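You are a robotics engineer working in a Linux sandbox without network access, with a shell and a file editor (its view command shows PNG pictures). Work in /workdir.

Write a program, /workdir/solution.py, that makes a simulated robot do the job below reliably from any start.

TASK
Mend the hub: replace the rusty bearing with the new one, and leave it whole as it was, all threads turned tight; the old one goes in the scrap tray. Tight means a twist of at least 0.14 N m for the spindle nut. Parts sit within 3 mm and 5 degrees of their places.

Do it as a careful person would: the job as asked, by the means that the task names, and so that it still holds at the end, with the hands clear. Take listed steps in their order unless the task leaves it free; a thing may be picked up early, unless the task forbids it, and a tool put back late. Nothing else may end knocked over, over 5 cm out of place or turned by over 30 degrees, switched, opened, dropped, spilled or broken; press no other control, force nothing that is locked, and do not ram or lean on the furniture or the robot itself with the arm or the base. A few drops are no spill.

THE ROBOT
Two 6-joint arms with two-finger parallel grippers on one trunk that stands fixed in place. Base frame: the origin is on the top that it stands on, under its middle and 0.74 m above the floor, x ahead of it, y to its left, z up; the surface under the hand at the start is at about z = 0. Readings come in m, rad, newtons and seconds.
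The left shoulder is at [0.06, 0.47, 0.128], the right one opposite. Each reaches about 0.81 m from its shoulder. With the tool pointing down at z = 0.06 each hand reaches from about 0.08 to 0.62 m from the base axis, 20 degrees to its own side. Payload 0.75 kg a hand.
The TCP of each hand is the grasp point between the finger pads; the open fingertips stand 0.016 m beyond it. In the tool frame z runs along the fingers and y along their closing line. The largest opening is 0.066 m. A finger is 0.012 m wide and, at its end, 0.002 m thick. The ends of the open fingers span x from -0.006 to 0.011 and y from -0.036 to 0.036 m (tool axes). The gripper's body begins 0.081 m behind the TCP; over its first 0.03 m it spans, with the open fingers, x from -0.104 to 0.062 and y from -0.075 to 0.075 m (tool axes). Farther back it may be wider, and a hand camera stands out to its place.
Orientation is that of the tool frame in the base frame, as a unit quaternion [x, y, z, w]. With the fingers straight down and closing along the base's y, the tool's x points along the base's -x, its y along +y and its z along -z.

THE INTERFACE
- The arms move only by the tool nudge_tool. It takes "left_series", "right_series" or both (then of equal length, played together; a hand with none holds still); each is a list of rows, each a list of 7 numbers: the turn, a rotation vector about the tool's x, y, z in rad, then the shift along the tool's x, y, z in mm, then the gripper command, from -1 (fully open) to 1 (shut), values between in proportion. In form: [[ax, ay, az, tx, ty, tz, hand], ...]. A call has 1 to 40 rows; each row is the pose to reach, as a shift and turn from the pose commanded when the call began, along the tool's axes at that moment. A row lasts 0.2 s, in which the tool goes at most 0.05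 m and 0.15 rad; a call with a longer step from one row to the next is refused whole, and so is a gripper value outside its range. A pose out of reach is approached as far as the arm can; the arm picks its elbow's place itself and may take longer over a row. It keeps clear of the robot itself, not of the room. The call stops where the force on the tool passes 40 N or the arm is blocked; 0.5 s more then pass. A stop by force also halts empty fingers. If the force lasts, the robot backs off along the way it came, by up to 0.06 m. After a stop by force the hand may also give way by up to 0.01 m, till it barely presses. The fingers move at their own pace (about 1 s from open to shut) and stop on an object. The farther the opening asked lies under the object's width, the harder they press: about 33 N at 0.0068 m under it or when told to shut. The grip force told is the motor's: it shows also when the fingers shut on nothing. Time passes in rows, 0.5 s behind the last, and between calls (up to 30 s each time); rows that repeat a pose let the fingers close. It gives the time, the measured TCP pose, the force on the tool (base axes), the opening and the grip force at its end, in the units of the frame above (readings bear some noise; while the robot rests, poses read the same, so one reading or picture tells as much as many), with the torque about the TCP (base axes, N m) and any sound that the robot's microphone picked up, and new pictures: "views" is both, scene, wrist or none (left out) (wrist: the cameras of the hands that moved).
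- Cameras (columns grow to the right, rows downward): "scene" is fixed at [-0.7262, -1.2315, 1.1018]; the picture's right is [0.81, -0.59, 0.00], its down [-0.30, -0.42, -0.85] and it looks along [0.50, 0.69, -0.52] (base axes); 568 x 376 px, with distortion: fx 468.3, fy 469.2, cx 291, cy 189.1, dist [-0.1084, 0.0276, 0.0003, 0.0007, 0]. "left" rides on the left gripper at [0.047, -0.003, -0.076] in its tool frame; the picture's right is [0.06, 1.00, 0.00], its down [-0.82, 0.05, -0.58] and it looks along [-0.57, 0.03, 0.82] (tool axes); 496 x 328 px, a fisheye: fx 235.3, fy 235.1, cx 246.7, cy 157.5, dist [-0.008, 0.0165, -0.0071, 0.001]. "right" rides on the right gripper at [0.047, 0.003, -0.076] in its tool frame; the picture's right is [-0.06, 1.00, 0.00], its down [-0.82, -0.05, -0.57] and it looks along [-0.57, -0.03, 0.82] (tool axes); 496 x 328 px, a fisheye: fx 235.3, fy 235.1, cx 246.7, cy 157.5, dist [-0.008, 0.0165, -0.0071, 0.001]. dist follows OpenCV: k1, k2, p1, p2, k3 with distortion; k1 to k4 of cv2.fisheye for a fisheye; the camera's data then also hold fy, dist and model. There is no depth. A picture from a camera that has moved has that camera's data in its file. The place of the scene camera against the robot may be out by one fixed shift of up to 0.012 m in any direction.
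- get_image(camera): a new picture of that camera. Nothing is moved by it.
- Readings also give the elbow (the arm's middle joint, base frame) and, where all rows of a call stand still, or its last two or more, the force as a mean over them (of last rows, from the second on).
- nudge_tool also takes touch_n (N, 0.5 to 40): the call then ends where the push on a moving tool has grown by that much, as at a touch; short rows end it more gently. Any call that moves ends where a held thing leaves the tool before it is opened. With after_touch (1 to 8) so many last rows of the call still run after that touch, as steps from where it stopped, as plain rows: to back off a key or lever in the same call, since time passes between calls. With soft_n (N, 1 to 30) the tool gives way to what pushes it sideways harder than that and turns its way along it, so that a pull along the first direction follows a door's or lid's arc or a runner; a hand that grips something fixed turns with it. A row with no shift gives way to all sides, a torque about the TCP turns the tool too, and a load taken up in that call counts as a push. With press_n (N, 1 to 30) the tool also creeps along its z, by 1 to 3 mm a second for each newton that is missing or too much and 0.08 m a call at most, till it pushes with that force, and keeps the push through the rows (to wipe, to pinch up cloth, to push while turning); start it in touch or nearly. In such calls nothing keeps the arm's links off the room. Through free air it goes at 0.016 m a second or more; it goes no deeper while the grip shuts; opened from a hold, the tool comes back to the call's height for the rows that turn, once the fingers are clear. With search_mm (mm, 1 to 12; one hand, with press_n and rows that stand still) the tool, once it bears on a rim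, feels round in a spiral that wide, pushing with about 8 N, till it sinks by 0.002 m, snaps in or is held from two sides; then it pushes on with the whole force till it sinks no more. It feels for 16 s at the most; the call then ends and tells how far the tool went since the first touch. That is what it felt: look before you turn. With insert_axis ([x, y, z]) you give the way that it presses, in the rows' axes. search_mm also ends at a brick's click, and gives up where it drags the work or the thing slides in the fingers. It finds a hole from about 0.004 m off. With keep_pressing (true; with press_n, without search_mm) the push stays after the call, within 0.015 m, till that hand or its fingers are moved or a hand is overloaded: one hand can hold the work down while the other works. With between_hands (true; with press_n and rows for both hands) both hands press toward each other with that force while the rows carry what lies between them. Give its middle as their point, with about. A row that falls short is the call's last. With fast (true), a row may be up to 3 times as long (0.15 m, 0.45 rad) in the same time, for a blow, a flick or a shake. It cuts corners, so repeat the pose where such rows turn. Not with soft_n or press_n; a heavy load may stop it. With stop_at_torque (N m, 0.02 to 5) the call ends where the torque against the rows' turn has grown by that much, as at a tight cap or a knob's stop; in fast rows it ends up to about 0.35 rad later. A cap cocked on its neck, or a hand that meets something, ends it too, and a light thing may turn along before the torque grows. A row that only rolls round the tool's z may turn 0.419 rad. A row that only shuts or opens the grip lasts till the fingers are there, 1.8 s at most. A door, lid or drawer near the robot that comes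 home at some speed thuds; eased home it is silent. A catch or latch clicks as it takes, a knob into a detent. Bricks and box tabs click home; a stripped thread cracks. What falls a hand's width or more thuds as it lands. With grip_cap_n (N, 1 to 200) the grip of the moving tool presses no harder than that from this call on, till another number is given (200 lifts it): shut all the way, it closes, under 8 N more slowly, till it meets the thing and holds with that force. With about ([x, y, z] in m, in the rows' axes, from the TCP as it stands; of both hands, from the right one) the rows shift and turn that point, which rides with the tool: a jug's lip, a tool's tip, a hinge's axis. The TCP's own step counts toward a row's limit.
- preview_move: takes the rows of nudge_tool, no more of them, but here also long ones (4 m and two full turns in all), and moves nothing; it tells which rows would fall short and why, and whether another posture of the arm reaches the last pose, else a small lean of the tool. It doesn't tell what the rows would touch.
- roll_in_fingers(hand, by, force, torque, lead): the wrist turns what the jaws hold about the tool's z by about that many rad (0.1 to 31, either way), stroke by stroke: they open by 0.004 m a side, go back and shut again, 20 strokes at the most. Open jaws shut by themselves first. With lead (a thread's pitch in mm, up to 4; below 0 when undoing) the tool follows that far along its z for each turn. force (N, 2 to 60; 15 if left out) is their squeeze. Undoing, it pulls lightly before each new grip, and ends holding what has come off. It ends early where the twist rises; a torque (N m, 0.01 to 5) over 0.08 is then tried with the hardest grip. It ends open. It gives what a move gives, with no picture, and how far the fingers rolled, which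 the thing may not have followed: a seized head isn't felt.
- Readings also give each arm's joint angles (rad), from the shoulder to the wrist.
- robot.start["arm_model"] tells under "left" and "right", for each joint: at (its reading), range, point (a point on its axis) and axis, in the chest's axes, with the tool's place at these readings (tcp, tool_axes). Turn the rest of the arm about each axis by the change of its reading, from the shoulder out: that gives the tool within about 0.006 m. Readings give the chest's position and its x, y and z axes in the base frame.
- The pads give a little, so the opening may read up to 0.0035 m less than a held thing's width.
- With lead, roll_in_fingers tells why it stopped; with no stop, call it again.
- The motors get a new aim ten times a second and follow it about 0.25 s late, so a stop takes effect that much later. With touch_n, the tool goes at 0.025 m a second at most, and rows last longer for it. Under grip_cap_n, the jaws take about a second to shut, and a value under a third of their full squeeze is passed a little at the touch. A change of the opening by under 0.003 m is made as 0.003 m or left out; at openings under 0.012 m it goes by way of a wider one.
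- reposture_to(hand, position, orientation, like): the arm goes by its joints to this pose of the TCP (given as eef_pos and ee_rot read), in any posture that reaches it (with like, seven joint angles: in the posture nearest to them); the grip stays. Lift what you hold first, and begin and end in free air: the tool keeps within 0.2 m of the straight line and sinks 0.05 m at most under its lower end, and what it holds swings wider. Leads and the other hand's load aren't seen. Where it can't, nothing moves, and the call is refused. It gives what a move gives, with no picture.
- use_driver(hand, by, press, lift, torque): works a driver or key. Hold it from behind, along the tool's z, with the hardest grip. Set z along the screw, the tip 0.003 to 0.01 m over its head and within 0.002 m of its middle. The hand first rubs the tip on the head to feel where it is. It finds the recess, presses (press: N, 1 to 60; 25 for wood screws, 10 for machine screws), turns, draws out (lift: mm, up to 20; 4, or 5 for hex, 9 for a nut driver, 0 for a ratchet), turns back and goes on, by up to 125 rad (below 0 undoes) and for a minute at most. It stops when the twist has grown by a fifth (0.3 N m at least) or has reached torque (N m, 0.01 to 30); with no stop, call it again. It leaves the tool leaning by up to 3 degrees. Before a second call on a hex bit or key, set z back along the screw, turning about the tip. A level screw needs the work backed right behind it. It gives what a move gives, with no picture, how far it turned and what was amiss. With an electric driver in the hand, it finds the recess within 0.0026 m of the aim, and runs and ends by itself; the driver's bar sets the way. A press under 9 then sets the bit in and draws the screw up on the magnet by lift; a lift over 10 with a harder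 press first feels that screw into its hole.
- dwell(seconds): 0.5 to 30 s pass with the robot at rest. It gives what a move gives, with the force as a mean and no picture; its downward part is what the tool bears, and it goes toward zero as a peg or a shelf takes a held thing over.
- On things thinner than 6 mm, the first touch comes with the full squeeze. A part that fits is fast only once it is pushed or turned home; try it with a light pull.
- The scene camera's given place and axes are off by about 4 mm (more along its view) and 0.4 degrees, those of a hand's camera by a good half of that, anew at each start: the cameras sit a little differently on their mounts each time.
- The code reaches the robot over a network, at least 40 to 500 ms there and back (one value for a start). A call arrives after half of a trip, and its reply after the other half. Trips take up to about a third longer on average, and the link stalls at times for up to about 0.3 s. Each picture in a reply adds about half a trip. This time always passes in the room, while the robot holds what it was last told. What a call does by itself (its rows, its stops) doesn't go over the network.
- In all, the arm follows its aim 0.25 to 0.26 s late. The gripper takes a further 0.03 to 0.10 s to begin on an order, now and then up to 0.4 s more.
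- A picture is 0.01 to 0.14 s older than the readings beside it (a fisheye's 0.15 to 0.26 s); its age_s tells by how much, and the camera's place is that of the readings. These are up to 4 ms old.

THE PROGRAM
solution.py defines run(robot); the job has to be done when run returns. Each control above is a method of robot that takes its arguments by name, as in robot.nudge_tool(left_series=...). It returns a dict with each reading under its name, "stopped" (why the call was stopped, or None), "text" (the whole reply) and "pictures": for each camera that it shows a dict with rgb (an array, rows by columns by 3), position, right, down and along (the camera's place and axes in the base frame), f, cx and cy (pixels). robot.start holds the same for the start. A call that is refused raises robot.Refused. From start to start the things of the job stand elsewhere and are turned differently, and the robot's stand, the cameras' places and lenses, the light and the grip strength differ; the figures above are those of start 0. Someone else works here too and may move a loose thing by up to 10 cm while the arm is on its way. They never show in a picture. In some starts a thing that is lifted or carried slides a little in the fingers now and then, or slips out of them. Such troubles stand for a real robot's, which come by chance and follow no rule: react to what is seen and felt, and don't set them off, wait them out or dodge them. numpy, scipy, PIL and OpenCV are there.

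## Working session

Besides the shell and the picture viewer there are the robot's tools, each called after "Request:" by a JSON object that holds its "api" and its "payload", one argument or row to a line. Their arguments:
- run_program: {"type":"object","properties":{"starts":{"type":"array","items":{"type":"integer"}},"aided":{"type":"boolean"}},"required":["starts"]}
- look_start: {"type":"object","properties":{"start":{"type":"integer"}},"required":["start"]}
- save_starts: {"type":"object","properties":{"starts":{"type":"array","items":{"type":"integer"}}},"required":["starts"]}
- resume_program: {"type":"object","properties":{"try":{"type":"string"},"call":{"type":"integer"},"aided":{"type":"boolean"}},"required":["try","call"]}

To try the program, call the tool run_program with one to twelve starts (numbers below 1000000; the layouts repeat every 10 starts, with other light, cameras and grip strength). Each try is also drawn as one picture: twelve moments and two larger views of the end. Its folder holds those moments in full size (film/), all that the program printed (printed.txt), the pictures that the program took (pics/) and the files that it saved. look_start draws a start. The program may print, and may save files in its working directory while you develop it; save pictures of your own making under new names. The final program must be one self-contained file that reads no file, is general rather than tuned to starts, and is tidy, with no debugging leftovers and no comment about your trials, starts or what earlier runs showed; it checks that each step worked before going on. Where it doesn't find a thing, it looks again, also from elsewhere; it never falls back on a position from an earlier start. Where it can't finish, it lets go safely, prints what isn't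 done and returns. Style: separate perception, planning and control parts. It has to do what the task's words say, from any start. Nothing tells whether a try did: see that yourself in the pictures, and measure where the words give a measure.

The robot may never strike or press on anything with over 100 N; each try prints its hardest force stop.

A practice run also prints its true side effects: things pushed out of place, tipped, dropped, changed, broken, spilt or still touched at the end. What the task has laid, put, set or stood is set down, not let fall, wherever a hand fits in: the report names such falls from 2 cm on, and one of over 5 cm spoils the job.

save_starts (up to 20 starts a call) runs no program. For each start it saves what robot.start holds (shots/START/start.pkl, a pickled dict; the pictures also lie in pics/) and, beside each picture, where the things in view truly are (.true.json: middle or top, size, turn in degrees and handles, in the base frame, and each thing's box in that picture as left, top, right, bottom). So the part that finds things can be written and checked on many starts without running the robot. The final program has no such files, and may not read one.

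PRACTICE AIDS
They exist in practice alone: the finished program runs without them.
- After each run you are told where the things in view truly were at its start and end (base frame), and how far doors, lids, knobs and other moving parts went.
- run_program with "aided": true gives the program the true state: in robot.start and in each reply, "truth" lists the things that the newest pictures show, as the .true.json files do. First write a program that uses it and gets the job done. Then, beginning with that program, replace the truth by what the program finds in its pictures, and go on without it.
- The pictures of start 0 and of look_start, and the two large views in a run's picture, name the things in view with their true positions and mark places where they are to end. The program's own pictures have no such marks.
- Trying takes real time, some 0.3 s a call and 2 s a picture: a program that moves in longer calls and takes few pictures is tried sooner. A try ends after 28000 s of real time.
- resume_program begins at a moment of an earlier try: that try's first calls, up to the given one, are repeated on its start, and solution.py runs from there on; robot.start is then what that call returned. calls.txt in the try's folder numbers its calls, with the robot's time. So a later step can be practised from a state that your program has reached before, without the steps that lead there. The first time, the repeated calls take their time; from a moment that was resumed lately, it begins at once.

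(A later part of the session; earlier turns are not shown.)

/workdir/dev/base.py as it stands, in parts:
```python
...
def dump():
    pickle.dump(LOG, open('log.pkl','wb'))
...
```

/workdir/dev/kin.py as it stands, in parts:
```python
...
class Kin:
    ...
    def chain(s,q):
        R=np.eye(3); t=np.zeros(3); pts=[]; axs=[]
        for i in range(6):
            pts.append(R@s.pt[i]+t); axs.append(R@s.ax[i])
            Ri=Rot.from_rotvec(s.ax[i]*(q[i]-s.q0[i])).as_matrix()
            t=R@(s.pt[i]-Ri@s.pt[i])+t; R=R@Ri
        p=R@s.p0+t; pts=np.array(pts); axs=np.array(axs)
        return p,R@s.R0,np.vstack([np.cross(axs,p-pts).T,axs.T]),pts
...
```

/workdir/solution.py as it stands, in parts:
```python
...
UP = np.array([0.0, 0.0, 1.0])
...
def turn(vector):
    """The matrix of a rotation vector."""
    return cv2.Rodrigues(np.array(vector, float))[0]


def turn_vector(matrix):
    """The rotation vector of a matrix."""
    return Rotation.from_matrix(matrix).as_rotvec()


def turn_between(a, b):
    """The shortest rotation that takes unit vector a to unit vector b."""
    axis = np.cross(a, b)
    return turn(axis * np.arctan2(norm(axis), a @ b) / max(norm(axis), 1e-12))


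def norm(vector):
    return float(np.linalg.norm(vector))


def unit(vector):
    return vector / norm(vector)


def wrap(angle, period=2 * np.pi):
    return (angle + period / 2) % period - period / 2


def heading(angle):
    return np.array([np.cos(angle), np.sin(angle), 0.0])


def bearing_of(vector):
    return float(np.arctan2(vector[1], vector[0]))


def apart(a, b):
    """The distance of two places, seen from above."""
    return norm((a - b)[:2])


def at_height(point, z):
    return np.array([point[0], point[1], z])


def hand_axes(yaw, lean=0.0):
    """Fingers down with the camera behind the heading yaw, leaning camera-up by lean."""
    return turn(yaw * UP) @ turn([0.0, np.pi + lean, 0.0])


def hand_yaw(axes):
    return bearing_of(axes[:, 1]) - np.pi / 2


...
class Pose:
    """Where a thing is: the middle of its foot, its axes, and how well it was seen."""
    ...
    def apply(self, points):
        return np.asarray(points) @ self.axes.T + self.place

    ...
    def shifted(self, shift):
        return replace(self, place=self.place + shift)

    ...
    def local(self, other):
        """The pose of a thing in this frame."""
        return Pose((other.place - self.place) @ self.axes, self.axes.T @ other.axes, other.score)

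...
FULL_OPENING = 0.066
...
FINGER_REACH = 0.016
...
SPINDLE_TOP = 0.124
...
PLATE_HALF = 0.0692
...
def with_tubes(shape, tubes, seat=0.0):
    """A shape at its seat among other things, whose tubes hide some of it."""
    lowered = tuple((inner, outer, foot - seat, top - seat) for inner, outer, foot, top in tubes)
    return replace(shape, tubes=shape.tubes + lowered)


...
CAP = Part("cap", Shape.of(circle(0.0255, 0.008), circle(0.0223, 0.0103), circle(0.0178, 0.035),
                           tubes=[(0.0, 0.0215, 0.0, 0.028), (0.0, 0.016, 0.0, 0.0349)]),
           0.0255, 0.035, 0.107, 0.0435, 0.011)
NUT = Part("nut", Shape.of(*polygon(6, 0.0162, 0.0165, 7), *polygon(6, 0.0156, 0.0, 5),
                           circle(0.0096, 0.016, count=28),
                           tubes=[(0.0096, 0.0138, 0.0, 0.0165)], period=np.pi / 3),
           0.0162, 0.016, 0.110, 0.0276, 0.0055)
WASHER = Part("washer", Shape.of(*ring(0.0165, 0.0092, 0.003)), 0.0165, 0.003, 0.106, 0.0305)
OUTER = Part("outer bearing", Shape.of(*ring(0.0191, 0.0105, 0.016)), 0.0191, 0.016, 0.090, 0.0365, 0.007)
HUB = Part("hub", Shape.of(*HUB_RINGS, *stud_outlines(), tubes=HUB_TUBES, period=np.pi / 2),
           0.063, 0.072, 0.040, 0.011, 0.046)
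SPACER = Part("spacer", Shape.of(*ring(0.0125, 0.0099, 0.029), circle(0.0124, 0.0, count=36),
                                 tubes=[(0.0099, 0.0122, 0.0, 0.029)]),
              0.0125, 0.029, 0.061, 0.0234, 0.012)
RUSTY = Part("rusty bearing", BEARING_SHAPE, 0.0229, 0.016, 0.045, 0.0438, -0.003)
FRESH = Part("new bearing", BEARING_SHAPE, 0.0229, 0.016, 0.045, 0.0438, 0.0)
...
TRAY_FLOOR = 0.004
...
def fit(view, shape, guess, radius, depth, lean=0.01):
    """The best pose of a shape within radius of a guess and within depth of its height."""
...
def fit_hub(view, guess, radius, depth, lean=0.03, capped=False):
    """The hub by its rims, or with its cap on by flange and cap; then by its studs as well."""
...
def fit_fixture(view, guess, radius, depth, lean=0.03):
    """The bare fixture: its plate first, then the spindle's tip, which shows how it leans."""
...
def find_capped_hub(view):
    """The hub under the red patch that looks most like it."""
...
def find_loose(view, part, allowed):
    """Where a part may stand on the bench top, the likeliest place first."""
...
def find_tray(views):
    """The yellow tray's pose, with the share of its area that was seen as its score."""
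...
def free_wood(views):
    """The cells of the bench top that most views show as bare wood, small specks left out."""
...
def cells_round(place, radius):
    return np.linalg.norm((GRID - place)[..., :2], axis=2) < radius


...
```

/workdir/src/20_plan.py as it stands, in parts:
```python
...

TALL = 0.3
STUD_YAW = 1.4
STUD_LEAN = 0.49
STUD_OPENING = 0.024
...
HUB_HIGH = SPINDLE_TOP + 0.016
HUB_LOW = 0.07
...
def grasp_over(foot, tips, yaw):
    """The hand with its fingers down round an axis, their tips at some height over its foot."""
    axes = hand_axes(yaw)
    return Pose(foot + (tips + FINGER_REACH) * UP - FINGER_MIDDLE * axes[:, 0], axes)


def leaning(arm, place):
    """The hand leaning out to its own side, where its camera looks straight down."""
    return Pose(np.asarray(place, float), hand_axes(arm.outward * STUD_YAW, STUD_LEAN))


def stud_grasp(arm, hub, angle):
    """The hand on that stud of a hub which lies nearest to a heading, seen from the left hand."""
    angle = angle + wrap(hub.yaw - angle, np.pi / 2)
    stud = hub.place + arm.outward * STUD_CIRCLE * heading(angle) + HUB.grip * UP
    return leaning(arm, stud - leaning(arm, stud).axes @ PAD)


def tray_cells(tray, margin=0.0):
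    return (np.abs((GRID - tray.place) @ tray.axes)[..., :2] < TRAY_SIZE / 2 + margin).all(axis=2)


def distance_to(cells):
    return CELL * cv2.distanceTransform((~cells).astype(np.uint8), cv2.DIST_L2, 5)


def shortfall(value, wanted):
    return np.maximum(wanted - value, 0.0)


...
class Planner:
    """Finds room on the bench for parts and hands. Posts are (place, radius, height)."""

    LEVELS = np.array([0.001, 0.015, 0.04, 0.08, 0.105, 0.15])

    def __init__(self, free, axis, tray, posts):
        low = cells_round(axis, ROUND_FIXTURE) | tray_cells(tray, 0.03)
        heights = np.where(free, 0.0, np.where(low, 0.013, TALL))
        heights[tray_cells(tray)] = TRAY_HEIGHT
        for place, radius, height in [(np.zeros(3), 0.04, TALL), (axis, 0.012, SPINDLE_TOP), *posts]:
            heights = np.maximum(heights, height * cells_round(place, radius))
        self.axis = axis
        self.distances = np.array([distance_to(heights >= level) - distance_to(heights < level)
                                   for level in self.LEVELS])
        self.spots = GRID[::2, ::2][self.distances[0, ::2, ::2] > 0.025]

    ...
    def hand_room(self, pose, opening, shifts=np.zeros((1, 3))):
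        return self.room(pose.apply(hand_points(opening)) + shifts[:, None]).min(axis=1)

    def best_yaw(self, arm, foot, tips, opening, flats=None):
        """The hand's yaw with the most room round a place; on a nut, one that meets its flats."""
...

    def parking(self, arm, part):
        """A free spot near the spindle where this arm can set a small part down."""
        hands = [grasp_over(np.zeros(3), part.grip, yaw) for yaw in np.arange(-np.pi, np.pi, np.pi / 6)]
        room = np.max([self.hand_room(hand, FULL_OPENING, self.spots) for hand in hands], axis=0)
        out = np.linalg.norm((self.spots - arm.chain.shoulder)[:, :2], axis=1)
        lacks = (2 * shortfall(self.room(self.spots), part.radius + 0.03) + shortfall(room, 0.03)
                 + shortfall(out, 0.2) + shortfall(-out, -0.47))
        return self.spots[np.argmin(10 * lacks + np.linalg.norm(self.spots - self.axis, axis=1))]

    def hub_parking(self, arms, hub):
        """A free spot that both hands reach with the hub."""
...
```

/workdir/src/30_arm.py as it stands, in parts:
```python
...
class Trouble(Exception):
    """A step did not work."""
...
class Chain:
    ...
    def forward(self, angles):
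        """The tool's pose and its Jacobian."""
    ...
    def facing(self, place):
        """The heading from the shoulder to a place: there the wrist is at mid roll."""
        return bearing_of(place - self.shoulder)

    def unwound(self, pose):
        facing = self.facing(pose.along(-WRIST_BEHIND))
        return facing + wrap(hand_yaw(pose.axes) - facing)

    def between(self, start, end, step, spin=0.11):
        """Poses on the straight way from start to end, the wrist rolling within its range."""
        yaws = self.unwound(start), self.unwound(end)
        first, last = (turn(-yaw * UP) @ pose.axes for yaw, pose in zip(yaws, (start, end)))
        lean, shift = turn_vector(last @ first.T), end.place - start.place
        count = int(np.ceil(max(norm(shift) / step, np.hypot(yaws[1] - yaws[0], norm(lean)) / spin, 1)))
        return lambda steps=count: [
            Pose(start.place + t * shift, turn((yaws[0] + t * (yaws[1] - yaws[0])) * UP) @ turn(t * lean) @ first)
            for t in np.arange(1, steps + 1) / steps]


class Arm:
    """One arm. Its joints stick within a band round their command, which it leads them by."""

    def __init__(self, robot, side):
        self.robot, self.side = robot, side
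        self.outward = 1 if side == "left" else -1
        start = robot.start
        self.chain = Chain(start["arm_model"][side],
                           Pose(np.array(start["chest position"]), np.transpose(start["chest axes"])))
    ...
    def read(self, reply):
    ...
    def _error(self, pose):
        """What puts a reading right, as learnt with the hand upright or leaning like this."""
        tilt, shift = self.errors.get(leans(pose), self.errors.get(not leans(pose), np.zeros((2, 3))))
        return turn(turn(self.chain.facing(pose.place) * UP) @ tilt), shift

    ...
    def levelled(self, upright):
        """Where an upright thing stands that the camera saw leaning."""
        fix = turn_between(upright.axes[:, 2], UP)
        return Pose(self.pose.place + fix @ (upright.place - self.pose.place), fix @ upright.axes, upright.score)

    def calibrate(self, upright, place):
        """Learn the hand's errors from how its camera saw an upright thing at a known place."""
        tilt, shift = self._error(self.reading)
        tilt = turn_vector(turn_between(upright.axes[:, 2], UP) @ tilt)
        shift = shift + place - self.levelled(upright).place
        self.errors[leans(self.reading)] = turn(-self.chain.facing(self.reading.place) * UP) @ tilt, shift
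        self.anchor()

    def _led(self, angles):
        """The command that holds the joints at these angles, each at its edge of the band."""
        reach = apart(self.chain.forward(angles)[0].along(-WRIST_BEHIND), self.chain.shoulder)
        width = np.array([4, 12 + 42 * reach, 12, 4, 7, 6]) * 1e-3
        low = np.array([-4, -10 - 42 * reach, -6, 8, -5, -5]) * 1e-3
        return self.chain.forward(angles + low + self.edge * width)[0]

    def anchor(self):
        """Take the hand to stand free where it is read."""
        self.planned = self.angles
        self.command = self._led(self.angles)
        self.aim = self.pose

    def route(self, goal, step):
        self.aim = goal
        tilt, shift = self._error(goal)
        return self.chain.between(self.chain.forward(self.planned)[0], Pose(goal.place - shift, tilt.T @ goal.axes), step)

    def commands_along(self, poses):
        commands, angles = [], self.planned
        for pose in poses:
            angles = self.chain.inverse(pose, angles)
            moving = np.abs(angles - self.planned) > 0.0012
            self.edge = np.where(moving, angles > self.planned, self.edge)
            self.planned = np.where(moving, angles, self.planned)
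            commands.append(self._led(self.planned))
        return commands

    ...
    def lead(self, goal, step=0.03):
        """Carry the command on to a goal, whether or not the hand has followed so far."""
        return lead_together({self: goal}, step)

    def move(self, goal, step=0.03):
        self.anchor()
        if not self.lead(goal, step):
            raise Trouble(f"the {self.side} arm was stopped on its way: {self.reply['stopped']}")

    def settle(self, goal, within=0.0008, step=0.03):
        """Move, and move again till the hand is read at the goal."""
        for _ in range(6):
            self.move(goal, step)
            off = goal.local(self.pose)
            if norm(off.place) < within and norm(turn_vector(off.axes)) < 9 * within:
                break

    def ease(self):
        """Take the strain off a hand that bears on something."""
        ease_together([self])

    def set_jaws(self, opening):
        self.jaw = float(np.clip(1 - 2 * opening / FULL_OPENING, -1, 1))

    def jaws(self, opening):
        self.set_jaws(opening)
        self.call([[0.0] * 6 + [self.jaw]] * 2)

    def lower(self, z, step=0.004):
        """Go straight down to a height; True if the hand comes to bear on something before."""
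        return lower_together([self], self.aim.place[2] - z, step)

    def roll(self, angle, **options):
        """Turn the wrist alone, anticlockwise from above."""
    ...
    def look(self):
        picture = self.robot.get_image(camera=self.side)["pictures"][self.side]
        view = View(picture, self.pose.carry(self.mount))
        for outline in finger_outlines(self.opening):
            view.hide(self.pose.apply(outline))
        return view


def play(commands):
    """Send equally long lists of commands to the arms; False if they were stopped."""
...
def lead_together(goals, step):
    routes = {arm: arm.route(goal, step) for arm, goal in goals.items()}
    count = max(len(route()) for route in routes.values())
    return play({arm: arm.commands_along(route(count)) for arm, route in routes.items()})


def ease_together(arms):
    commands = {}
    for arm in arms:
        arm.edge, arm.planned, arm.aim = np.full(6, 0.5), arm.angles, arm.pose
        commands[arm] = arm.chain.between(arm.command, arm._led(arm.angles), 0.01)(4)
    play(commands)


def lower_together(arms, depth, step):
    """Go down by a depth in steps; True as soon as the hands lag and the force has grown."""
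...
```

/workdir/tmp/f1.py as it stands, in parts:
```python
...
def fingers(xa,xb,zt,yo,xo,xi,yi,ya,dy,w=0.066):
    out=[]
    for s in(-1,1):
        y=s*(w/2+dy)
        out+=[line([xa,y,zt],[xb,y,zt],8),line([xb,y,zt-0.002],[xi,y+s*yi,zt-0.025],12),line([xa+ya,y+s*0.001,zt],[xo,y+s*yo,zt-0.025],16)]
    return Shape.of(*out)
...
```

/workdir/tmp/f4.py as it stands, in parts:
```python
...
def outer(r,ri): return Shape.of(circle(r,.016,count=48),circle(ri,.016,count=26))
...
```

```bash
cd /workdir; python3 - <<'E'
s=open('/workdir/src/20_plan.py').read()
s=s.replace("0.105, 0.15])","0.105, 0.15, TALL + 0.005])").replace("(np.zeros(3), 0.04, TALL)","(np.zeros(3), 0.04, 2 * TALL)").replace("TALL = 0.3\n","TALL = 0.28\n")
s=s.replace('''    def parking(self, arm, part):''','''    def detour(self, arm, start, end):
        """A pose halfway between two others, set aside if the hand needs room on the way."""
        middle = arm.chain.between(start, end, 2)[0]
        across = heading(bearing_of(end.place - start.place) + np.pi / 2)

        def cost(aside):
            via = middle.shifted(aside * across)
            way = arm.chain.between(start, via, 5) + arm.chain.between(via, end, 5)
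            room = [self.hand_room(pose, FULL_OPENING)[0] for pose in way]
            return shortfall(np.array(room), 0.03).sum() + 0.05 * abs(aside)

        return middle.shifted(min((0.0, 0.03, -0.03, 0.06, -0.06), key=cost) * across)

    def parking(self, arm, part):''')
open('/workdir/src/20_plan.py','w').write(s)

s=open('/workdir/src/30_arm.py').read()
a=s.index("    def between("); b=s.index("class Arm:")
s=s[:a]+'''    def rows_needed(self, start, end, step):
        spin = self.unwound(end) - self.unwound(start)
        lean = norm(turn_vector(end.axes @ (turn(spin * UP) @ start.axes).T))
        return int(np.ceil(max(norm(end.place - start.place) / step, np.hypot(spin, lean) / 0.11, 1)))

    def between(self, start, end, count):
        """Poses on the straight way from start to end, the wrist rolling within its range."""
        spin = self.unwound(end) - self.unwound(start)
        lean = turn_vector(turn(-spin * UP) @ end.axes @ start.axes.T)
        return [Pose(start.place + t * (end.place - start.place), turn(t * spin * UP) @ turn(t * lean) @ start.axes)
                for t in np.arange(1, count + 1) / count]


'''+s[b:]
a=s.index("    def route("); b=s.index("    def commands_along(")
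s=s[:a]+'''    def ends_of_way(self, goal):
        """The planned pose and the goal, both as they would be read."""
        self.aim = goal
        tilt, shift = self._error(goal)
        return self.chain.forward(self.planned)[0], Pose(goal.place - shift, tilt.T @ goal.axes)

'''+s[b:]
s=s.replace('''    routes = {arm: arm.route(goal, step) for arm, goal in goals.items()}
    count = max(len(route()) for route in routes.values())
    return play({arm: arm.commands_along(route(count)) for arm, route in routes.items()})''','''    ways = {arm: arm.ends_of_way(goal) for arm, goal in goals.items()}
    count = max(arm.chain.rows_needed(*ends, step) for arm, ends in ways.items())
    return play({arm: arm.commands_along(arm.chain.between(*ends, count)) for arm, ends in ways.items()})''')
s=s.replace("arm._led(arm.angles), 0.01)(4)","arm._led(arm.angles), 4)")
open('/workdir/src/30_arm.py','w').write(s)
E
cat > src/40_job.py <<'E'


# --------------------------------------------------------------------- job

SEEN = 0.36
TIGHT = 0.42
PITCH = 0.0015


class Dropped(Trouble):
    """A part is no longer in the fingers."""


class Job:
    def __init__(self, robot):
        self.arms = [Arm(robot, side) for side in ("left", "right")]
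        self.near = self.arms[0]
        self.axis = self.hub = self.free = self.tray = self.hub_plan = None
        self.fitted = {RUSTY, SPACER, HUB, OUTER, WASHER, NUT, CAP}
        self.loose = {}
        self.loads = {}
        self.stud_homes = {}

    # -- the bench

    def planner(self, without=None):
        posts = [(pose.place, part.radius + 0.005, max(part.height, 0.02))
                 for part, pose in self.loose.items() if part is not without]
        if self.hub_plan and HUB not in self.loose and without is not HUB:
            posts.append((self.hub_plan.spot, HUB.radius + 0.01, HUB.height))
        if without is not HUB:
            posts += [(self.axis, HUB.radius, 0.1), (self.axis, CAP.radius, CAP.seat + CAP.height)]
        return Planner(self.free, self.axis, self.tray, posts)

    def stand_by(self, *arms):
        for arm in arms:
            arm.anchor()
        rising = {arm: Pose(at_height(arm.pose.place, 0.2), arm.pose.axes) for arm in arms if arm.pose.place[2] < 0.19}
        if rising:
            lead_together(rising, 0.03)
        for arm in arms:
            if arm not in self.loads:
                arm.set_jaws(FULL_OPENING)
        lead_together({arm: leaning(arm, [0.2, arm.outward * 0.33, 0.32]) for arm in arms}, 0.03)

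    def find_hub(self):
        lead_together({arm: Pose(at_height(arm.pose.place, max(arm.pose.place[2], 0.32)), arm.pose.axes)
                       for arm in self.arms}, 0.03)
        self.stand_by(*self.arms)
        for x, y in ((0.15, 0.06), (0.25, 0.1), (0.15, 0.22)):
            for arm in self.arms:
                arm.move(leaning(arm, [x, arm.outward * y, 0.32]))
                hub = find_capped_hub(arm.look())
                self.stand_by(arm)
                if hub.score > SEEN:
                    self.hub = arm.levelled(hub)
                    return
        raise Trouble("the hub is not to be seen")

    def calibrate_on_hub(self, arm, hand, capped):
        for radius, lean in ((0.025, 0.06), (0.006, 0.03)):
            arm.settle(hand, 0.002)
            hub = fit_hub(arm.look(), Pose(at_height(self.hub.place, HUB.seat)), radius, 0.6 * radius, lean, capped)
            if hub.score < SEEN:
                raise Trouble(f"the {arm.side} camera does not make out the hub")
            if self.axis is None:
                self.axis = at_height(arm.levelled(hub).place, 0.0)
            self.hub = Pose(self.axis + HUB.seat * UP, turn(hub.yaw * UP))
            arm.calibrate(hub, self.hub.place)

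    def calibrate_on_fixture(self, arm):
        arm.set_jaws(FULL_OPENING)
        for radius, lean in ((0.015, 0.05), (0.004, 0.02)):
            self.travel(arm, self.over_spindle(arm, SPINDLE_TOP + 0.02))
            fixture = fit_fixture(arm.look(), Pose(self.axis), radius, radius, lean)
            if fixture.score < SEEN:
                raise Trouble(f"the {arm.side} camera does not make out the spindle")
            arm.calibrate(fixture, self.axis)

    def survey(self):
        views = []
        for arm in self.arms:
            arm.move(leaning(arm, [self.axis[0], self.axis[1] / 2 + arm.outward * 0.11, 0.32]))
            views.append(arm.look())
            self.stand_by(arm)
            views.append(arm.look())
        self.free = free_wood(views, self.axis)
        tray = find_tray(views)
        if tray.score < 0.6 and self.tray is None:
            raise Trouble("the scrap tray is not to be seen")
        self.tray = tray if tray.score >= 0.6 else self.tray
        return views

    def spotted(self, views, part):
        allowed = (distance_to(self.free) < 0.03) & ~cells_round(self.axis, PLATE_HALF)
        for other, pose in self.loose.items():
            allowed &= ~cells_round(pose.place, other.radius + 0.01) | (other is part)
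        found = [pose for view in views for pose in find_loose(view, part, allowed)[:1]]
        found = [pose for pose in found if pose.score > SEEN]
        if not found:
            return None
        best = max(found, key=lambda pose: pose.score)
        return Pose(at_height(best.place, 0.0), turn(best.yaw * UP))

    def take_stock(self):
        self.find_hub()
        for arm in self.arms:
            self.calibrate_on_hub(arm, leaning(arm, at_height(self.hub.place, 0.2) + [0, arm.outward * 0.04, 0]), True)
            self.stand_by(arm)
        self.near = self.nearest_arm(self.axis)
        self.map_bench()

    def map_bench(self):
        views = self.survey()
        fresh = self.spotted(views, FRESH)
        if fresh is None:
            raise Trouble("the new bearing is not to be seen")
        self.loose[FRESH] = fresh
        for part, pose in self.loose.items():
            self.free |= cells_round(pose.place, part.radius + 0.015) & ~tray_cells(self.tray)
        self.plan_hub()

    def plan_hub(self):
        self.hub_plan = self.planner(without=HUB).hub_parking(self.arms, self.hub)
        fresh = self.loose.pop(FRESH)
        cleared = self.planner(without=HUB).hub_parking(self.arms, self.hub)
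        self.loose[FRESH] = fresh
        if cleared.cost < self.hub_plan.cost - 0.25:
            self.hub_plan = cleared
            arm = self.nearest_arm(fresh.place)
            self.pick_up(arm, FRESH)
            self.park(arm, FRESH)
            self.stand_by(arm)

    def nearest_arm(self, place):
        return min(self.arms, key=lambda arm: apart(arm.chain.shoulder, place))

    # -- one hand and a small part

    def over_spindle(self, arm, tips):
        return grasp_over(self.axis, tips, arm.chain.facing(self.axis))

    def travel(self, arm, goal, within=0.0008):
        """Up, across above all that stands on the spindle, and down to a goal."""
        start = arm.pose
        if apart(goal.place, start.place) > 0.03:
            for other in self.arms:
                if other is not arm and other.pose.place[2] < 0.28:
                    self.stand_by(other)
            top = max([SPINDLE_TOP] + [part.seat + part.height for part in self.fitted])
            hang = max(FINGER_REACH, self.loads[arm][1].place[2] if arm in self.loads else 0.0)
            start, end = (Pose(at_height(pose.place, max(pose.place[2], top + hang + 0.018)), pose.axes)
                          for pose in (start, goal))
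            for pose in (start, self.planner().detour(arm, start, end), end):
                arm.move(pose)
                self.check_hold(arm)
        arm.settle(goal, within)
        self.check_hold(arm)

    def check_hold(self, arm):
        if arm in self.loads and arm.opening < self.loads[arm][0].width - 0.006:
            part = self.loads.pop(arm)[0]
            raise Dropped(f"the {part.name} slipped from the fingers")

    def close_on(self, arm, part, pose):
        arm.jaws(0.0)
        if not -0.003 < arm.opening - part.width < 0.005:
            return False
        held = arm.pose.local(pose)
        self.loads[arm] = part, replace(held, place=held.place * [1, 0, 1])
        return True

    def gauge(self, arm):
        """Look how the part lies in the fingers."""
        self.check_hold(arm)
        part, held = self.loads[arm]
        guess = arm.pose.carry(held)
        shape = replace(part.shape, period=0.0)
        seen = fit(arm.look(), shape, guess, 0.004, 0.003, 0.02)
        if seen.score > SEEN:
            self.loads[arm] = part, arm.pose.local(seen)

    def hand_for(self, arm, foot, yaw):
        """The hand's pose that stands its load upright with its foot at a place."""
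        held, axes = self.loads[arm][1], hand_axes(yaw)
        lean = turn_vector(turn_between(axes @ held.axes[:, 2], UP))
        axes = turn(lean * (norm(lean) > 0.05)) @ axes
        return Pose(foot - axes @ held.place, axes)

    def load_height(self, arm):
        return arm.pose.apply(self.loads[arm][1].place)[2]

    def let_go(self, arm, spare=0.016):
        part, held = self.loads.pop(arm)
        arm.ease()
        pose = arm.pose.carry(held)
        arm.jaws(arm.opening + spare)
        arm.move(arm.pose.shifted((part.height - part.grip + 0.012) * UP), 0.01)
        return pose

    def set_down(self, arm, spot):
        part = self.loads[arm][0]
        yaw = self.planner(without=part).best_yaw(arm, spot, max(part.grip, 0.0), part.width + 0.016)
        self.travel(arm, self.hand_for(arm, spot + 0.018 * UP, yaw), 0.002)
        if not arm.lower(arm.aim.place[2] - 0.04):
            raise Trouble(f"nothing takes the {part.name}")
        self.check_hold(arm)
        return self.let_go(arm)

    def park(self, arm, part):
        pose = self.set_down(arm, self.planner(without=part).parking(arm, part))
        self.loose[part] = Pose(pose.place, turn(pose.yaw * UP))

    def pick_up(self, arm, part):
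        for _ in range(4):
            pose = self.loose[part]
            opening = min(part.width + 0.028, FULL_OPENING)
            yaw = self.planner(without=part).best_yaw(arm, pose.place, max(part.grip, 0.0), opening,
                                                      pose.yaw if part is NUT else None)
            arm.set_jaws(FULL_OPENING)
            for above, radius in ((0.045, 0.025), (0.01, 0.005)):
                self.travel(arm, grasp_over(pose.place, part.height + above, yaw), 0.002)
                pose = fit(arm.look(), part.shape, Pose(pose.place), radius, 0.003 + 0.4 * radius, 0.02)
                if pose.score < SEEN:
                    break
                if part is NUT:
                    yaw += wrap(pose.yaw - np.pi / 2 - yaw, np.pi / 3)
            if pose.score < SEEN:
                self.seek(arm, part)
                continue
            self.loose[part] = pose
            arm.set_jaws(opening)
            if part.grip > 0.004:
                arm.settle(grasp_over(pose.place, part.grip, yaw), step=0.01)
            else:
                arm.settle(grasp_over(pose.place, 0.008, yaw), step=0.01)
                arm.lower(pose.place[2] + FINGER_REACH - 0.012, 0.003)
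                arm.ease()
                pose = Pose(at_height(pose.place, arm.pose.place[2] - FINGER_REACH), pose.axes)
            if self.close_on(arm, part, Pose(pose.place, turn(pose.yaw * UP))):
                arm.move(arm.pose.shifted(0.02 * UP), 0.01)
                self.check_hold(arm)
                del self.loose[part]
                return
            arm.jaws(opening)
        raise Trouble(f"the {part.name} could not be picked up")

    def seek(self, arm, part):
        place = self.loose[part].place
        self.travel(arm, grasp_over(place, 0.2, hand_yaw(arm.pose.axes)), 0.01)
        pose = self.spotted([arm.look()], part)
        if pose is None:
            self.stand_by(arm)
            pose = self.spotted(self.survey(), part)
        if pose is None:
            raise Trouble(f"the {part.name} is not to be seen")
        self.loose[part] = pose

    def pull_off(self, arm, part):
        """Grip a part on the spindle and draw it up and off."""
        seat = Pose(self.axis + part.seat * UP)
        opening = 0.036 if part is WASHER else min(part.width + 0.028, FULL_OPENING)
        for _ in range(4):
            arm.set_jaws(opening)
            self.travel(arm, self.over_spindle(arm, max(part.seat + part.height, 0.112 * (part is WASHER)) + 0.006))
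            if part is WASHER:
                arm.lower(part.seat + FINGER_REACH - 0.008, 0.003)
                arm.ease()
            else:
                arm.settle(self.over_spindle(arm, part.seat + part.grip), step=0.01)
            if self.close_on(arm, part, seat) and self.draw_up(arm):
                self.fitted.discard(part)
                self.gauge(arm)
                return
            self.loads.pop(arm, None)
            arm.ease()
            arm.jaws(opening)
        raise Trouble(f"the {part.name} does not come off")

    def draw_up(self, arm):
        part, start = self.loads[arm][0], arm.pose
        arm.anchor()
        while arm.pose.place[2] < start.place[2] + 0.012:
            if not arm.lead(arm.aim.shifted(0.004 * UP), 0.004) or arm.opening < part.width - 0.006:
                return False
        clear = SPINDLE_TOP + 0.01 - self.load_height(arm)
        arm.move(Pose(at_height(start.place, arm.pose.place[2] + max(clear, 0.0)), start.axes), 0.008)
        return arm.opening > part.width - 0.006

    def bring_over(self, arm, height, yaw=None):
        yaw = arm.chain.facing(self.axis) if yaw is None else yaw
        self.travel(arm, self.hand_for(arm, self.axis + height * UP, yaw), 0.002)
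        self.gauge(arm)
        arm.settle(self.hand_for(arm, self.axis + height * UP, yaw), 0.0006)

    def slide_down(self, arm, height):
        """Lower the load along the spindle till its foot is at a height, feeling past what catches it."""
        part = self.loads[arm][0]
        for _ in range(5):
            arm.lower(arm.aim.place[2] - (self.load_height(arm) - height) - 0.012, 0.003)
            self.check_hold(arm)
            if self.load_height(arm) < height + 0.003:
                return
            down = arm.reading.axes.T @ -UP
            arm.call([[0.0] * 6 + [arm.jaw]] * 3, press_n=8, search_mm=3, insert_axis=down.tolist())
            arm.anchor()
            if self.load_height(arm) < height + 0.003:
                return
        raise Trouble(f"the {part.name} does not go down the spindle")

    def press_home(self, arm, force=34.0):
        for _ in range(16):
            if arm.force[2] > force or not arm.lead(arm.aim.shifted(-0.002 * UP), 0.002):
                break

    # -- the nut

    def nut_yaw(self, arm, wanted):
        shape = with_tubes(NUT.shape, [(0.0, 0.008, 0.0, SPINDLE_TOP), (0.0226, 0.026, 0.072, 0.112)], NUT.seat)
        arm.set_jaws(FULL_OPENING)
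        self.travel(arm, self.over_spindle(arm, 0.145), 0.002)
        nut = fit(arm.look(), shape, Pose(self.axis + NUT.seat * UP), 0.004, 0.008)
        if nut.score < SEEN:
            raise Trouble("the nut is not to be seen")
        return nut, wanted + wrap(nut.yaw - np.pi / 2 - wanted, np.pi / 3)

    def take_nut(self, arm, foot, yaw):
        arm.settle(Pose(self.axis + (foot + NUT.grip + FINGER_REACH) * UP, hand_axes(yaw)), 0.0012)
        return self.close_on(arm, NUT, Pose(self.axis + foot * UP, turn((yaw + np.pi / 2) * UP)))

    def open_nut(self, arm):
        self.loads.pop(arm, None)
        arm.jaws(0.045)

    def undo_nut(self):
        arm = self.near
        nut, yaw = self.nut_yaw(arm, arm.chain.facing(self.axis) - np.pi / 2)
        arm.set_jaws(0.045)
        arm.move(Pose(arm.pose.place, hand_axes(yaw)))
        for stroke in range(24):
            self.take_nut(arm, NUT.seat + min(stroke, 12) * PITCH / 2, yaw)
            arm.roll(np.pi)
            start = arm.pose
            if stroke >= 8 and arm in self.loads:
                arm.move(start.shifted(0.008 * UP), 0.004)
                if arm.pose.place[2] > start.place[2] + 0.0055 and arm.opening > NUT.width - 0.003:
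                    arm.move(start.shifted(0.02 * UP), 0.005)
                    self.fitted.discard(NUT)
                    self.gauge(arm)
                    return
                arm.ease()
            self.open_nut(arm)
            arm.roll(-np.pi)
        raise Trouble("the nut does not come off")

    def run_nut_on(self):
        arm = self.near
        yaw = arm.chain.facing(self.axis) + np.pi / 2
        self.bring_over(arm, SPINDLE_TOP + 0.006, yaw)
        self.slide_down(arm, 0.119)
        for stroke in range(24):
            before = hand_yaw(arm.pose.axes)
            if not arm.roll(-np.pi, stop_at_torque=0.2):
                break
            foot = max(arm.pose.place[2] - FINGER_REACH - NUT.grip, NUT.seat + 0.001)
            self.open_nut(arm)
            arm.roll(np.pi)
            self.take_nut(arm, foot, yaw)
        else:
            raise Trouble("the nut does not run down")
        for _ in range(30):
            if arm.torque[2] > TIGHT:
                break
            arm.roll(-0.02)
        self.fitted.add(NUT)
        self.let_go(arm)

    # -- the hub, which takes both hands

    def grip_hub(self, hub):
        seen = dict.fromkeys(self.arms, hub)
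        for arm in self.arms:
            if arm.pose.place[2] < 0.28:
                self.stand_by(arm)
        for above, radius in ((0.075, 0.02), (0.03, 0.005), (0.0, 0.0)):
            for arm in self.arms:
                arm.set_jaws(FULL_OPENING if above > 0.05 else STUD_OPENING)
                arm.settle(stud_grasp(arm, seen[arm], self.hub_plan.angle).shifted(above * UP),
                           0.002 if above else 0.001, 0.03 if above else 0.01)
                if above:
                    pose = fit_hub(arm.look(), Pose(seen[arm].place), radius, 0.003 + 0.4 * radius)
                    if pose.score < SEEN:
                        raise Trouble("the hub is not to be seen")
                    seen[arm] = arm.levelled(pose)
        for arm in self.arms:
            arm.jaws(0.0)
            arm.anchor()
        self.check_studs()
        return {arm: stud_grasp(arm, seen[arm], self.hub_plan.angle).place - arm.pose.place for arm in self.arms}

    def check_studs(self):
        if any(abs(arm.opening - HUB.width) > 0.004 for arm in self.arms):
            raise Trouble("a stud of the hub is not in the fingers")

    def hands(self):
        return np.array([arm.pose.place for arm in self.arms])

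    def carry(self, places, rounds=1):
        """Bring both hands to their places, without pulling the hub between them."""
        for _ in range(rounds):
            gaps = places - self.hands()
            line = unit(at_height(self.hands()[0] - self.hands()[1], 0.0))
            gaps -= np.outer([1, -1], line) * ((gaps[0] - gaps[1]) @ line) / 2
            if not lead_together({arm: arm.aim.shifted(gap) for arm, gap in zip(self.arms, gaps)}, 0.008):
                raise Trouble("the hands were stopped with the hub")
            self.check_studs()

    def release_hub(self):
        ease_together(self.arms)
        for arm in self.arms:
            arm.jaws(STUD_OPENING)
        for arm in self.arms:
            arm.move(arm.pose.shifted(0.06 * UP), 0.01)

    def hub_way(self, spot):
        """The hub's foot from high over the spindle to low over its waiting place."""
        away = spot - self.axis
        return [self.axis + HUB_HIGH * UP, self.axis + min(0.09, norm(away)) * unit(away) + HUB_HIGH * UP,
                spot + HUB_LOW * UP]

    def lift_hub(self):
        off = self.grip_hub(self.hub)
        self.stud_homes = self.hands() + list(off.values())
        grips = self.hands() - self.hub.place
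        for rise in (0.01, 0.025, 0.05, 0.075):
            self.carry(grips + self.hub.place + rise * UP)
        for foot in self.hub_way(self.hub_plan.spot):
            self.carry(grips + foot)
        self.fitted -= {HUB, OUTER}
        self.carry(grips + self.hub_plan.spot + 0.025 * UP, 2)
        if not lower_together(self.arms, 0.06, 0.004):
            raise Trouble("nothing takes the hub")
        lead_together({arm: arm.aim.shifted(-0.004 * UP) for arm in self.arms}, 0.004)
        self.loose[HUB] = Pose(at_height((self.hands() - grips).mean(axis=0), 0.0), self.hub.axes)
        self.release_hub()
        self.stand_by(*self.arms)

    def refit_hub(self):
        off = self.grip_hub(self.loose[HUB])
        grips = self.stud_homes - list(off.values()) - self.hub.place
        start = self.hands()
        for rise in (0.012, 0.035):
            self.carry(start + rise * UP)
        for foot in self.hub_way(at_height(self.loose.pop(HUB).place, 0.0))[::-1]:
            self.carry(grips + foot)
        self.carry(grips + self.axis + (SPINDLE_TOP + 0.006) * UP, 3)
        for foot in (0.112, 0.08):
            self.carry(grips + self.axis + foot * UP, 2)
        lower_together(self.arms, 0.07, 0.004)
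        lead_together({arm: arm.aim.shifted(-0.004 * UP) for arm in self.arms}, 0.004)
        if (self.hands() - grips).mean(axis=0)[2] > HUB.seat + 0.005:
            raise Trouble("the hub does not go down")
        self.fitted |= {HUB, OUTER}
        self.release_hub()
        self.stand_by(*self.arms)

    # -- the steps

    def remove_cap(self):
        self.travel(self.near, self.over_spindle(self.near, 0.165), 0.003)
        self.calibrate_on_hub(self.near, self.over_spindle(self.near, 0.165), True)
        self.pull_off(self.near, CAP)
        self.park(self.near, CAP)

    def remove_nut(self):
        self.undo_nut()
        self.park(self.near, NUT)

    def remove_washer(self):
        self.pull_off(self.near, WASHER)
        self.park(self.near, WASHER)

    def remove_hub(self):
        self.stand_by(self.near)
        self.map_bench()
        self.lift_hub()

    def remove_spacer(self):
        self.calibrate_on_fixture(self.near)
        self.pull_off(self.near, SPACER)
        self.park(self.near, SPACER)

    def scrap_rusty(self):
        arm = self.nearest_arm(self.tray.place)
        self.calibrate_on_fixture(arm)
        self.pull_off(arm, RUSTY)
        pose = self.set_down(arm, self.tray.place + TRAY_FLOOR * UP)
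        self.loose[RUSTY] = pose

    def fit_fresh(self):
        arm = self.nearest_arm(self.loose[FRESH].place)
        self.calibrate_on_fixture(arm)
        self.pick_up(arm, FRESH)
        self.bring_over(arm, SPINDLE_TOP + 0.008)
        arm.settle(self.hand_for(arm, self.axis + 0.068 * UP, arm.chain.facing(self.axis)), 0.0006, 0.008)
        self.slide_down(arm, FRESH.seat + 0.008)
        self.press_home(arm)
        self.fitted.add(FRESH)
        self.let_go(arm)

    def fit_ring(self, part):
        self.pick_up(self.near, part)
        self.bring_over(self.near, SPINDLE_TOP + 0.006)
        self.slide_down(self.near, part.seat)
        self.fitted.add(part)
        self.let_go(self.near, 0.005 if part is WASHER else 0.016)

    def fit_spacer(self):
        self.fit_ring(SPACER)

    def fit_washer(self):
        self.fit_ring(WASHER)

    def fit_nut(self):
        self.pick_up(self.near, NUT)
        self.run_nut_on()

    def fit_cap(self):
        arm = self.near
        self.pick_up(arm, CAP)
        self.bring_over(arm, SPINDLE_TOP + 0.006)
        arm.lower(CAP.seat + CAP.grip + FINGER_REACH - 0.01, 0.003)
        self.press_home(arm)
        self.fitted.add(CAP)
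        self.let_go(arm)
        self.stand_by(arm)

    def steps(self):
        return [self.take_stock, self.remove_cap, self.remove_nut, self.remove_washer, self.remove_hub,
                self.remove_spacer, self.scrap_rusty, self.fit_fresh, self.fit_spacer, self.refit_hub,
                self.fit_washer, self.fit_nut, self.fit_cap]


def run(robot):
    job = Job(robot)
    try:
        for step in job.steps():
            step()
    except Trouble as trouble:
        print("Not done:", trouble)
E
cat > dev/trace.py <<'E'


# ===== development tracing (not part of the final program) =====
import pickle, io, base64, zlib, traceback, functools, json
np.set_printoptions(precision=4, suppress=True, linewidth=220)
class D:
    calls=0; truth={}; job=None; last=None; log=[]; depth=0; pic=None; wrench=[]
def mm(v): return np.round(np.asarray(v)*1000,1)
def say(*a): print('%4d'%D.calls,' '*D.depth,*a)
class Spy:
    def __init__(s,robot): s.robot=robot; s.start=robot.start; s.Refused=robot.Refused
    def __getattr__(s,name):
        f=getattr(s.robot,name)
        def call(**kw):
            r=f(**kw); D.calls+=1
            if r.get('truth') and r.get('pictures'): D.truth={t['name']:t for t in r['truth'] if 'centre' in t}
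            if r.get('pictures'): D.pic=D.calls
            ex=[l for l in r['text'].split('\n') if not l.startswith(('left','right','chest','time')) and 'stops so' not in l and l.strip()]
            if name!='get_image' and (ex or r['stopped']): say('!!',r['stopped'],*[e[:260] for e in ex])
            return r
        return call
class _P(pickle.Pickler):
    def persistent_id(s,o):
        if isinstance(o,Spy): return 'robot'
        if isinstance(o,type) and globals().get(o.__name__) is o and o.__module__==Pose.__module__: return o.__name__
        if isinstance(o,Part): return [k for k,v in globals().items() if v is o][0]
class _U(pickle.Unpickler):
    def persistent_load(s,k): return D.spy if k=='robot' else globals()[k]
NAMES={'cap':'red grease cap','nut':'spindle nut','washer':'spindle washer','outer bearing':'small outer bearing','hub':'four-stud hub','spacer':'bearing spacer','rusty bearing':'rusty bearing','new bearing':'new bearing'}
def brief(x):
    if isinstance(x,Pose): return 'P(%s tilt %.1f yaw %.0f s%.2f)'%(mm(x.place),np.degrees(min(x.tilt,np.pi-x.tilt)),np.degrees(x.yaw),x.score)
    if isinstance(x,Part): return x.name
    if isinstance(x,Arm): return x.side
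    if isinstance(x,np.ndarray): return str(mm(x).tolist()) if x.size<8 else 'arr'
    if isinstance(x,(float,np.floating)): return '%.4g'%x
    if isinstance(x,(tuple,list)): return '('+' '.join(brief(v) for v in x[:4])+')'
    if isinstance(x,dict): return '{'+' '.join(brief(k)+':'+brief(v) for k,v in x.items())+'}'
    if isinstance(x,(View,Shape)): return ''
    return str(x)
def state(a): return '%s %s off%s F%s Tz%.2f w%.4f'%(a.side[0],mm(a.pose.place),mm(a.pose.place-a.aim.place),a.force.round(0),a.torque[2],a.opening)
def near_truth(p):
    out=[]
    for n,t in D.truth.items():
        foot=np.array(t['centre'])-[0,0,t['size'][2]/2]
        if norm(foot-p.place)<0.022 and 'tray' not in n: out.append('%s d%s t%s y%s'%(n[-12:],mm(p.place-foot),t['tilt'],t['yaw']))
    return ' | '.join(out)
def traced(owner,name,kind):
    f=owner[name] if isinstance(owner,dict) else getattr(owner,name)
    @functools.wraps(f)
    def g(*a,**k):
        if kind=='job': say('>',name,*[brief(x) for x in a[1:]]); D.depth+=1
        if kind=='fit': D.fitting=getattr(D,'fitting',0)+1
        c0=D.calls
        try: r=f(*a,**k)
        finally:
            if kind=='job': D.depth-=1
            if kind=='fit': D.fitting-=1
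        if kind=='job' and r is not None: say('<',name,brief(r))
        if kind=='arm': say('.',name,'n%d'%(D.calls-c0),brief(r) if r is not None else '',state(a[0]))
        if kind=='both': say('.',name,'n%d'%(D.calls-c0),brief(r) if r is not None else '',*[state(x) for x in D.job.arms])
        if kind=='step' and (len(a[0])>1 or max(norm(x.aim.place-x.pose.place) for x in a[0])<0.06) and a[1]<0.0045: say('  ..',*[state(x) for x in a[0]])
        if kind=='fit' and not D.fitting:
            p=r[0] if isinstance(r,list) and r else r
            if isinstance(p,Pose):
                say('~',name,'pic',D.pic,brief(p),near_truth(p))
                if isinstance(a[0],View): D.log.append(dict(pic=D.pic,name=name,camera=vars(a[0].camera),pose=vars(p),args=[(vars(x) if isinstance(x,(Pose,Shape)) else x.name if isinstance(x,Part) else x) for x in a[1:] if not isinstance(x,np.ndarray)],usable=np.packbits(a[0].usable>0)))
        return r
    if isinstance(owner,dict): owner[name]=g
    else: setattr(owner,name,g)
QUIET={'planner','nearest_arm','over_spindle','check_hold','hand_for','load_height','check_studs','hands','hub_way','steps','travel','carry','open_nut','take_nut','close_on'}
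for _c in [c for c in list(globals().values()) if isinstance(c,type) and c.__module__==Pose.__module__ and c.__name__ not in('Pose','View','Shape','Part','Chain','Arm','Planner','HubPlan','D','Spy','_P','_U') and not issubclass(c,Exception)]:
    for _n,_f in list(vars(_c).items()):
        if callable(_f) and not _n.startswith('_') and _n not in QUIET: traced(_c,_n,'job')
        if _n=='carry': traced(_c,_n,'both')
for _n in('settle','lower','jaws','roll','ease'): traced(Arm,_n,'arm')
for _n in('fit','fit_hub','fit_fixture','find_capped_hub','find_loose','find_tray'): traced(globals(),_n,'fit')
traced(globals(),'lead_together','step')
def run(robot):
    D.spy=Spy(robot); first=0
    if RESUME:
        first,D.calls,job=_U(io.BytesIO(zlib.decompress(base64.b64decode(RESUME)))).load()
    else: job=Job(D.spy)
    D.job=job
    try:
        for i,step in enumerate(job.steps()):
            if i<first: continue
            if i>LAST: break
            keep={a:a.reply for a in job.arms}
            for a in job.arms: a.reply={'stopped':None,'text':''}
            with open('state_%02d.pkl'%i,'wb') as f: _P(f).dump((i,D.calls,job))
            print('=== step',i,'after call',D.calls,'time',keep[job.arms[0]].get('time_s'))
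            step()
        print('=== finished')
    except Trouble as t:
        print('=== TROUBLE',t)
    except Exception: print('=== CRASH',traceback.format_exc())
    finally: pickle.dump(D.log,open('fits.pkl','wb'))
E
cat > dev/build.py <<'E'
"""build.py [final | dev [LAST] | resume RUN STEP [LAST]]"""
import sys,glob,base64,zlib,re
src=''.join(open(f).read() for f in sorted(glob.glob('/workdir/src/*.py'))); a=sys.argv[1:]
if a[0]!='final':
    resume=None; last=int(a[1]) if a[0]=='dev' and len(a)>1 else int(a[3]) if len(a)>3 else 99
    if a[0]=='resume':
        resume=base64.b64encode(zlib.compress(open(f'/workdir/runs/{a[1]}/state_{int(a[2]):02d}.pkl','rb').read())).decode()
        print([l for l in open(f'/workdir/runs/{a[1]}/printed.txt') if l.startswith(f'=== step {a[2]} ')])
    src+=open('/workdir/dev/trace.py').read()+f'\nRESUME={resume!r}\nLAST={last}\n'
open('/workdir/solution.py','w').write(src); compile(src,'s','exec'); print('built',len(src.split('\n')),'lines')
E
python3 dev/build.py dev 3; python3 -c "import solution"
```

```text
built 1579 lines
```

Request:
{"api": "run_program", "payload": {
  "starts": [3],
  "aided": true
}}

```text
start 3: the program ran to its end; ended at 490 s after 248 calls; force stops 1, the hardest at 51 N; side effects: none; picture: runs/032_start3/film.png
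truly, at the start (base frame, m): new bearing middle [0.212, 0.185, 0.008], turned 31.0 degrees; four-stud hub middle [0.16, 0.05, 0.076], turned 90.0 degrees; red grease cap middle [0.16, 0.05, 0.125], turned 90.0 degrees; scrap tray top [0.024, -0.187, 0.004], turned 101.0 degrees; scrap tray middle [0.024, -0.187, 0.014], turned 101.0 degrees
truly, at the end (base frame, m): new bearing middle [0.212, 0.185, 0.008], turned 31.0 degrees; four-stud hub middle [0.16, 0.051, 0.076], turned 89.0 degrees; small outer bearing middle [0.16, 0.05, 0.098], turned 89.0 degrees; spindle washer middle [0.16, 0.05, 0.108], turned 88.0 degrees; spindle nut middle [0.345, 0.056, 0.014], turned 15.0 degrees; red grease cap middle [0.1, 0.186, 0.018], turned 70.0 degrees; scrap tray top [0.024, -0.187, 0.004], turned 101.0 degrees; scrap tray middle [0.024, -0.187, 0.014], turned 101.0 degrees; hub leaflet middle [-0.182, 0.161, 0.133], turned 90.0 degrees
 Tz-0.02 w0.0000
 211    . jaws n1  l [159.8  54.2 142.3] off[-0.1  0.1  0.4] F[ 1. -2. -4.] Tz0.02 w0.0452
 212    . roll n1 True l [159.9  54.3 142.9] off[0. 0. 0.] F[ 1.  0. -4.] Tz0.05 w0.0452
 218    . settle n6  l [159.4  54.6 140.3] off[-0.3  0.5 -0.2] F[ 1. -0. -7.] Tz-0.02 w0.0452
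 219    . jaws n1  l [159.2  54.4 141.3] off[-0.5  0.3  0.8] F[ 1. -2. -5.] Tz0.02 w0.0000
 220    . roll n1 True l [158.9  54.1 143.5] off[0. 0. 0.] F[ 1. -4. -4.] Tz0.00 w0.0000
 221    . jaws n1  l [158.8  54.1 144. ] off[-0.1  0.   0.5] F[ 3. -9. -2.] Tz-0.05 w0.0445
 222    . roll n1 True l [159.4  53.3 144.5] off[0. 0. 0.] F[  2. -10.   1.] Tz0.07 w0.0445
 223    . settle n1  l [160.3  55.1 140.7] off[0.6 1.  0.2] F[-0. -2.  4.] Tz0.03 w0.0445
 224    . jaws n1  l [160.   55.7 140.1] off[ 0.3  1.6 -0.4] F[-1.  4.  4.] Tz0.01 w0.0000
 225    . roll n1 True l [160.9  55.1 140. ] off[0. 0. 0.] F[-1.  4.  4.] Tz-0.04 w0.0000
 226    . jaws n1  l [160.6  55.  138.8] off[-0.3 -0.1 -1.2] F[-0.  3.  3.] Tz0.01 w0.0452
 227    . roll n1 True l [160.8  55.3 137.9] off[0. 0. 0.] F[ 0. -2.  4.] Tz0.07 w0.0452
 231    . settle n4  l [159.7  53.7 141. ] off[-0.  -0.4  0.5] F[ 1. -2.  4.] Tz0.01 w0.0452
 232    . jaws n1  l [159.6  54.  140. ] off[-0.1 -0.1 -0.5] F[-1.  3.  2.] Tz-0.03 w0.0000
 233    . roll n1 True l [160.   54.4 139.9] off[0. 0. 0.] F[ 1. -1.  7.] Tz-0.11 w0.0000
 234    . jaws n1  l [159.2  55.2 138.6] off[-0.8  0.8 -1.3] F[-2.  7.  0.] Tz0.00 w0.0452
 235    . roll n1 True l [160.1  54.7 138. ] off[0. 0. 0.] F[0. 4. 1.] Tz0.04 w0.0452
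 237    . settle n2  l [159.5  53.7 140.8] off[-0.2 -0.4  0.3] F[ 0. -3. -5.] Tz0.05 w0.0452
 238    . jaws n1  l [159.2  53.7 142.4] off[-0.5 -0.4  1.9] F[ 3. -9. -2.] Tz0.02 w0.0000
 239    . roll n1 True l [158.5  53.9 143.6] off[0. 0. 0.] F[ 0.  1. -7.] Tz-0.03 w0.0000
 240    . jaws n1  l [158.7  53.9 144.3] off[0.2 0.  0.7] F[ 1. -5. -3.] Tz0.00 w0.0445
 241    . roll n1 True l [158.9  53.1 145. ] off[0. 0. 0.] F[  2. -10.   1.] Tz0.04 w0.0445
 244    . settle n3  l [159.7  53.5 140.5] off[-0.  -0.6 -0. ] F[-3. 14. -3.] Tz0.05 w0.0445
 245    . jaws n1  l [160.8  53.  140.7] off[ 1.1 -1.1  0.2] F[-4. 12. -2.] Tz0.06 w0.0000
 246    . roll n1 True l [161.6  51.7 140.3] off[0. 0. 0.] F[-1. 10. -2.] Tz0.00 w0.0000
 247    . jaws n1  l [161.6  52.  140.4] off[0.  0.3 0.1] F[-1.  7.  1.] Tz0.03 w0.0445
 248    . roll n1 True l [161.5  51.1 140.4] off[0. 0. 0.] F[-2. 10. -2.] Tz0.01 w0.0445
=== TROUBLE the nut does not come off
```

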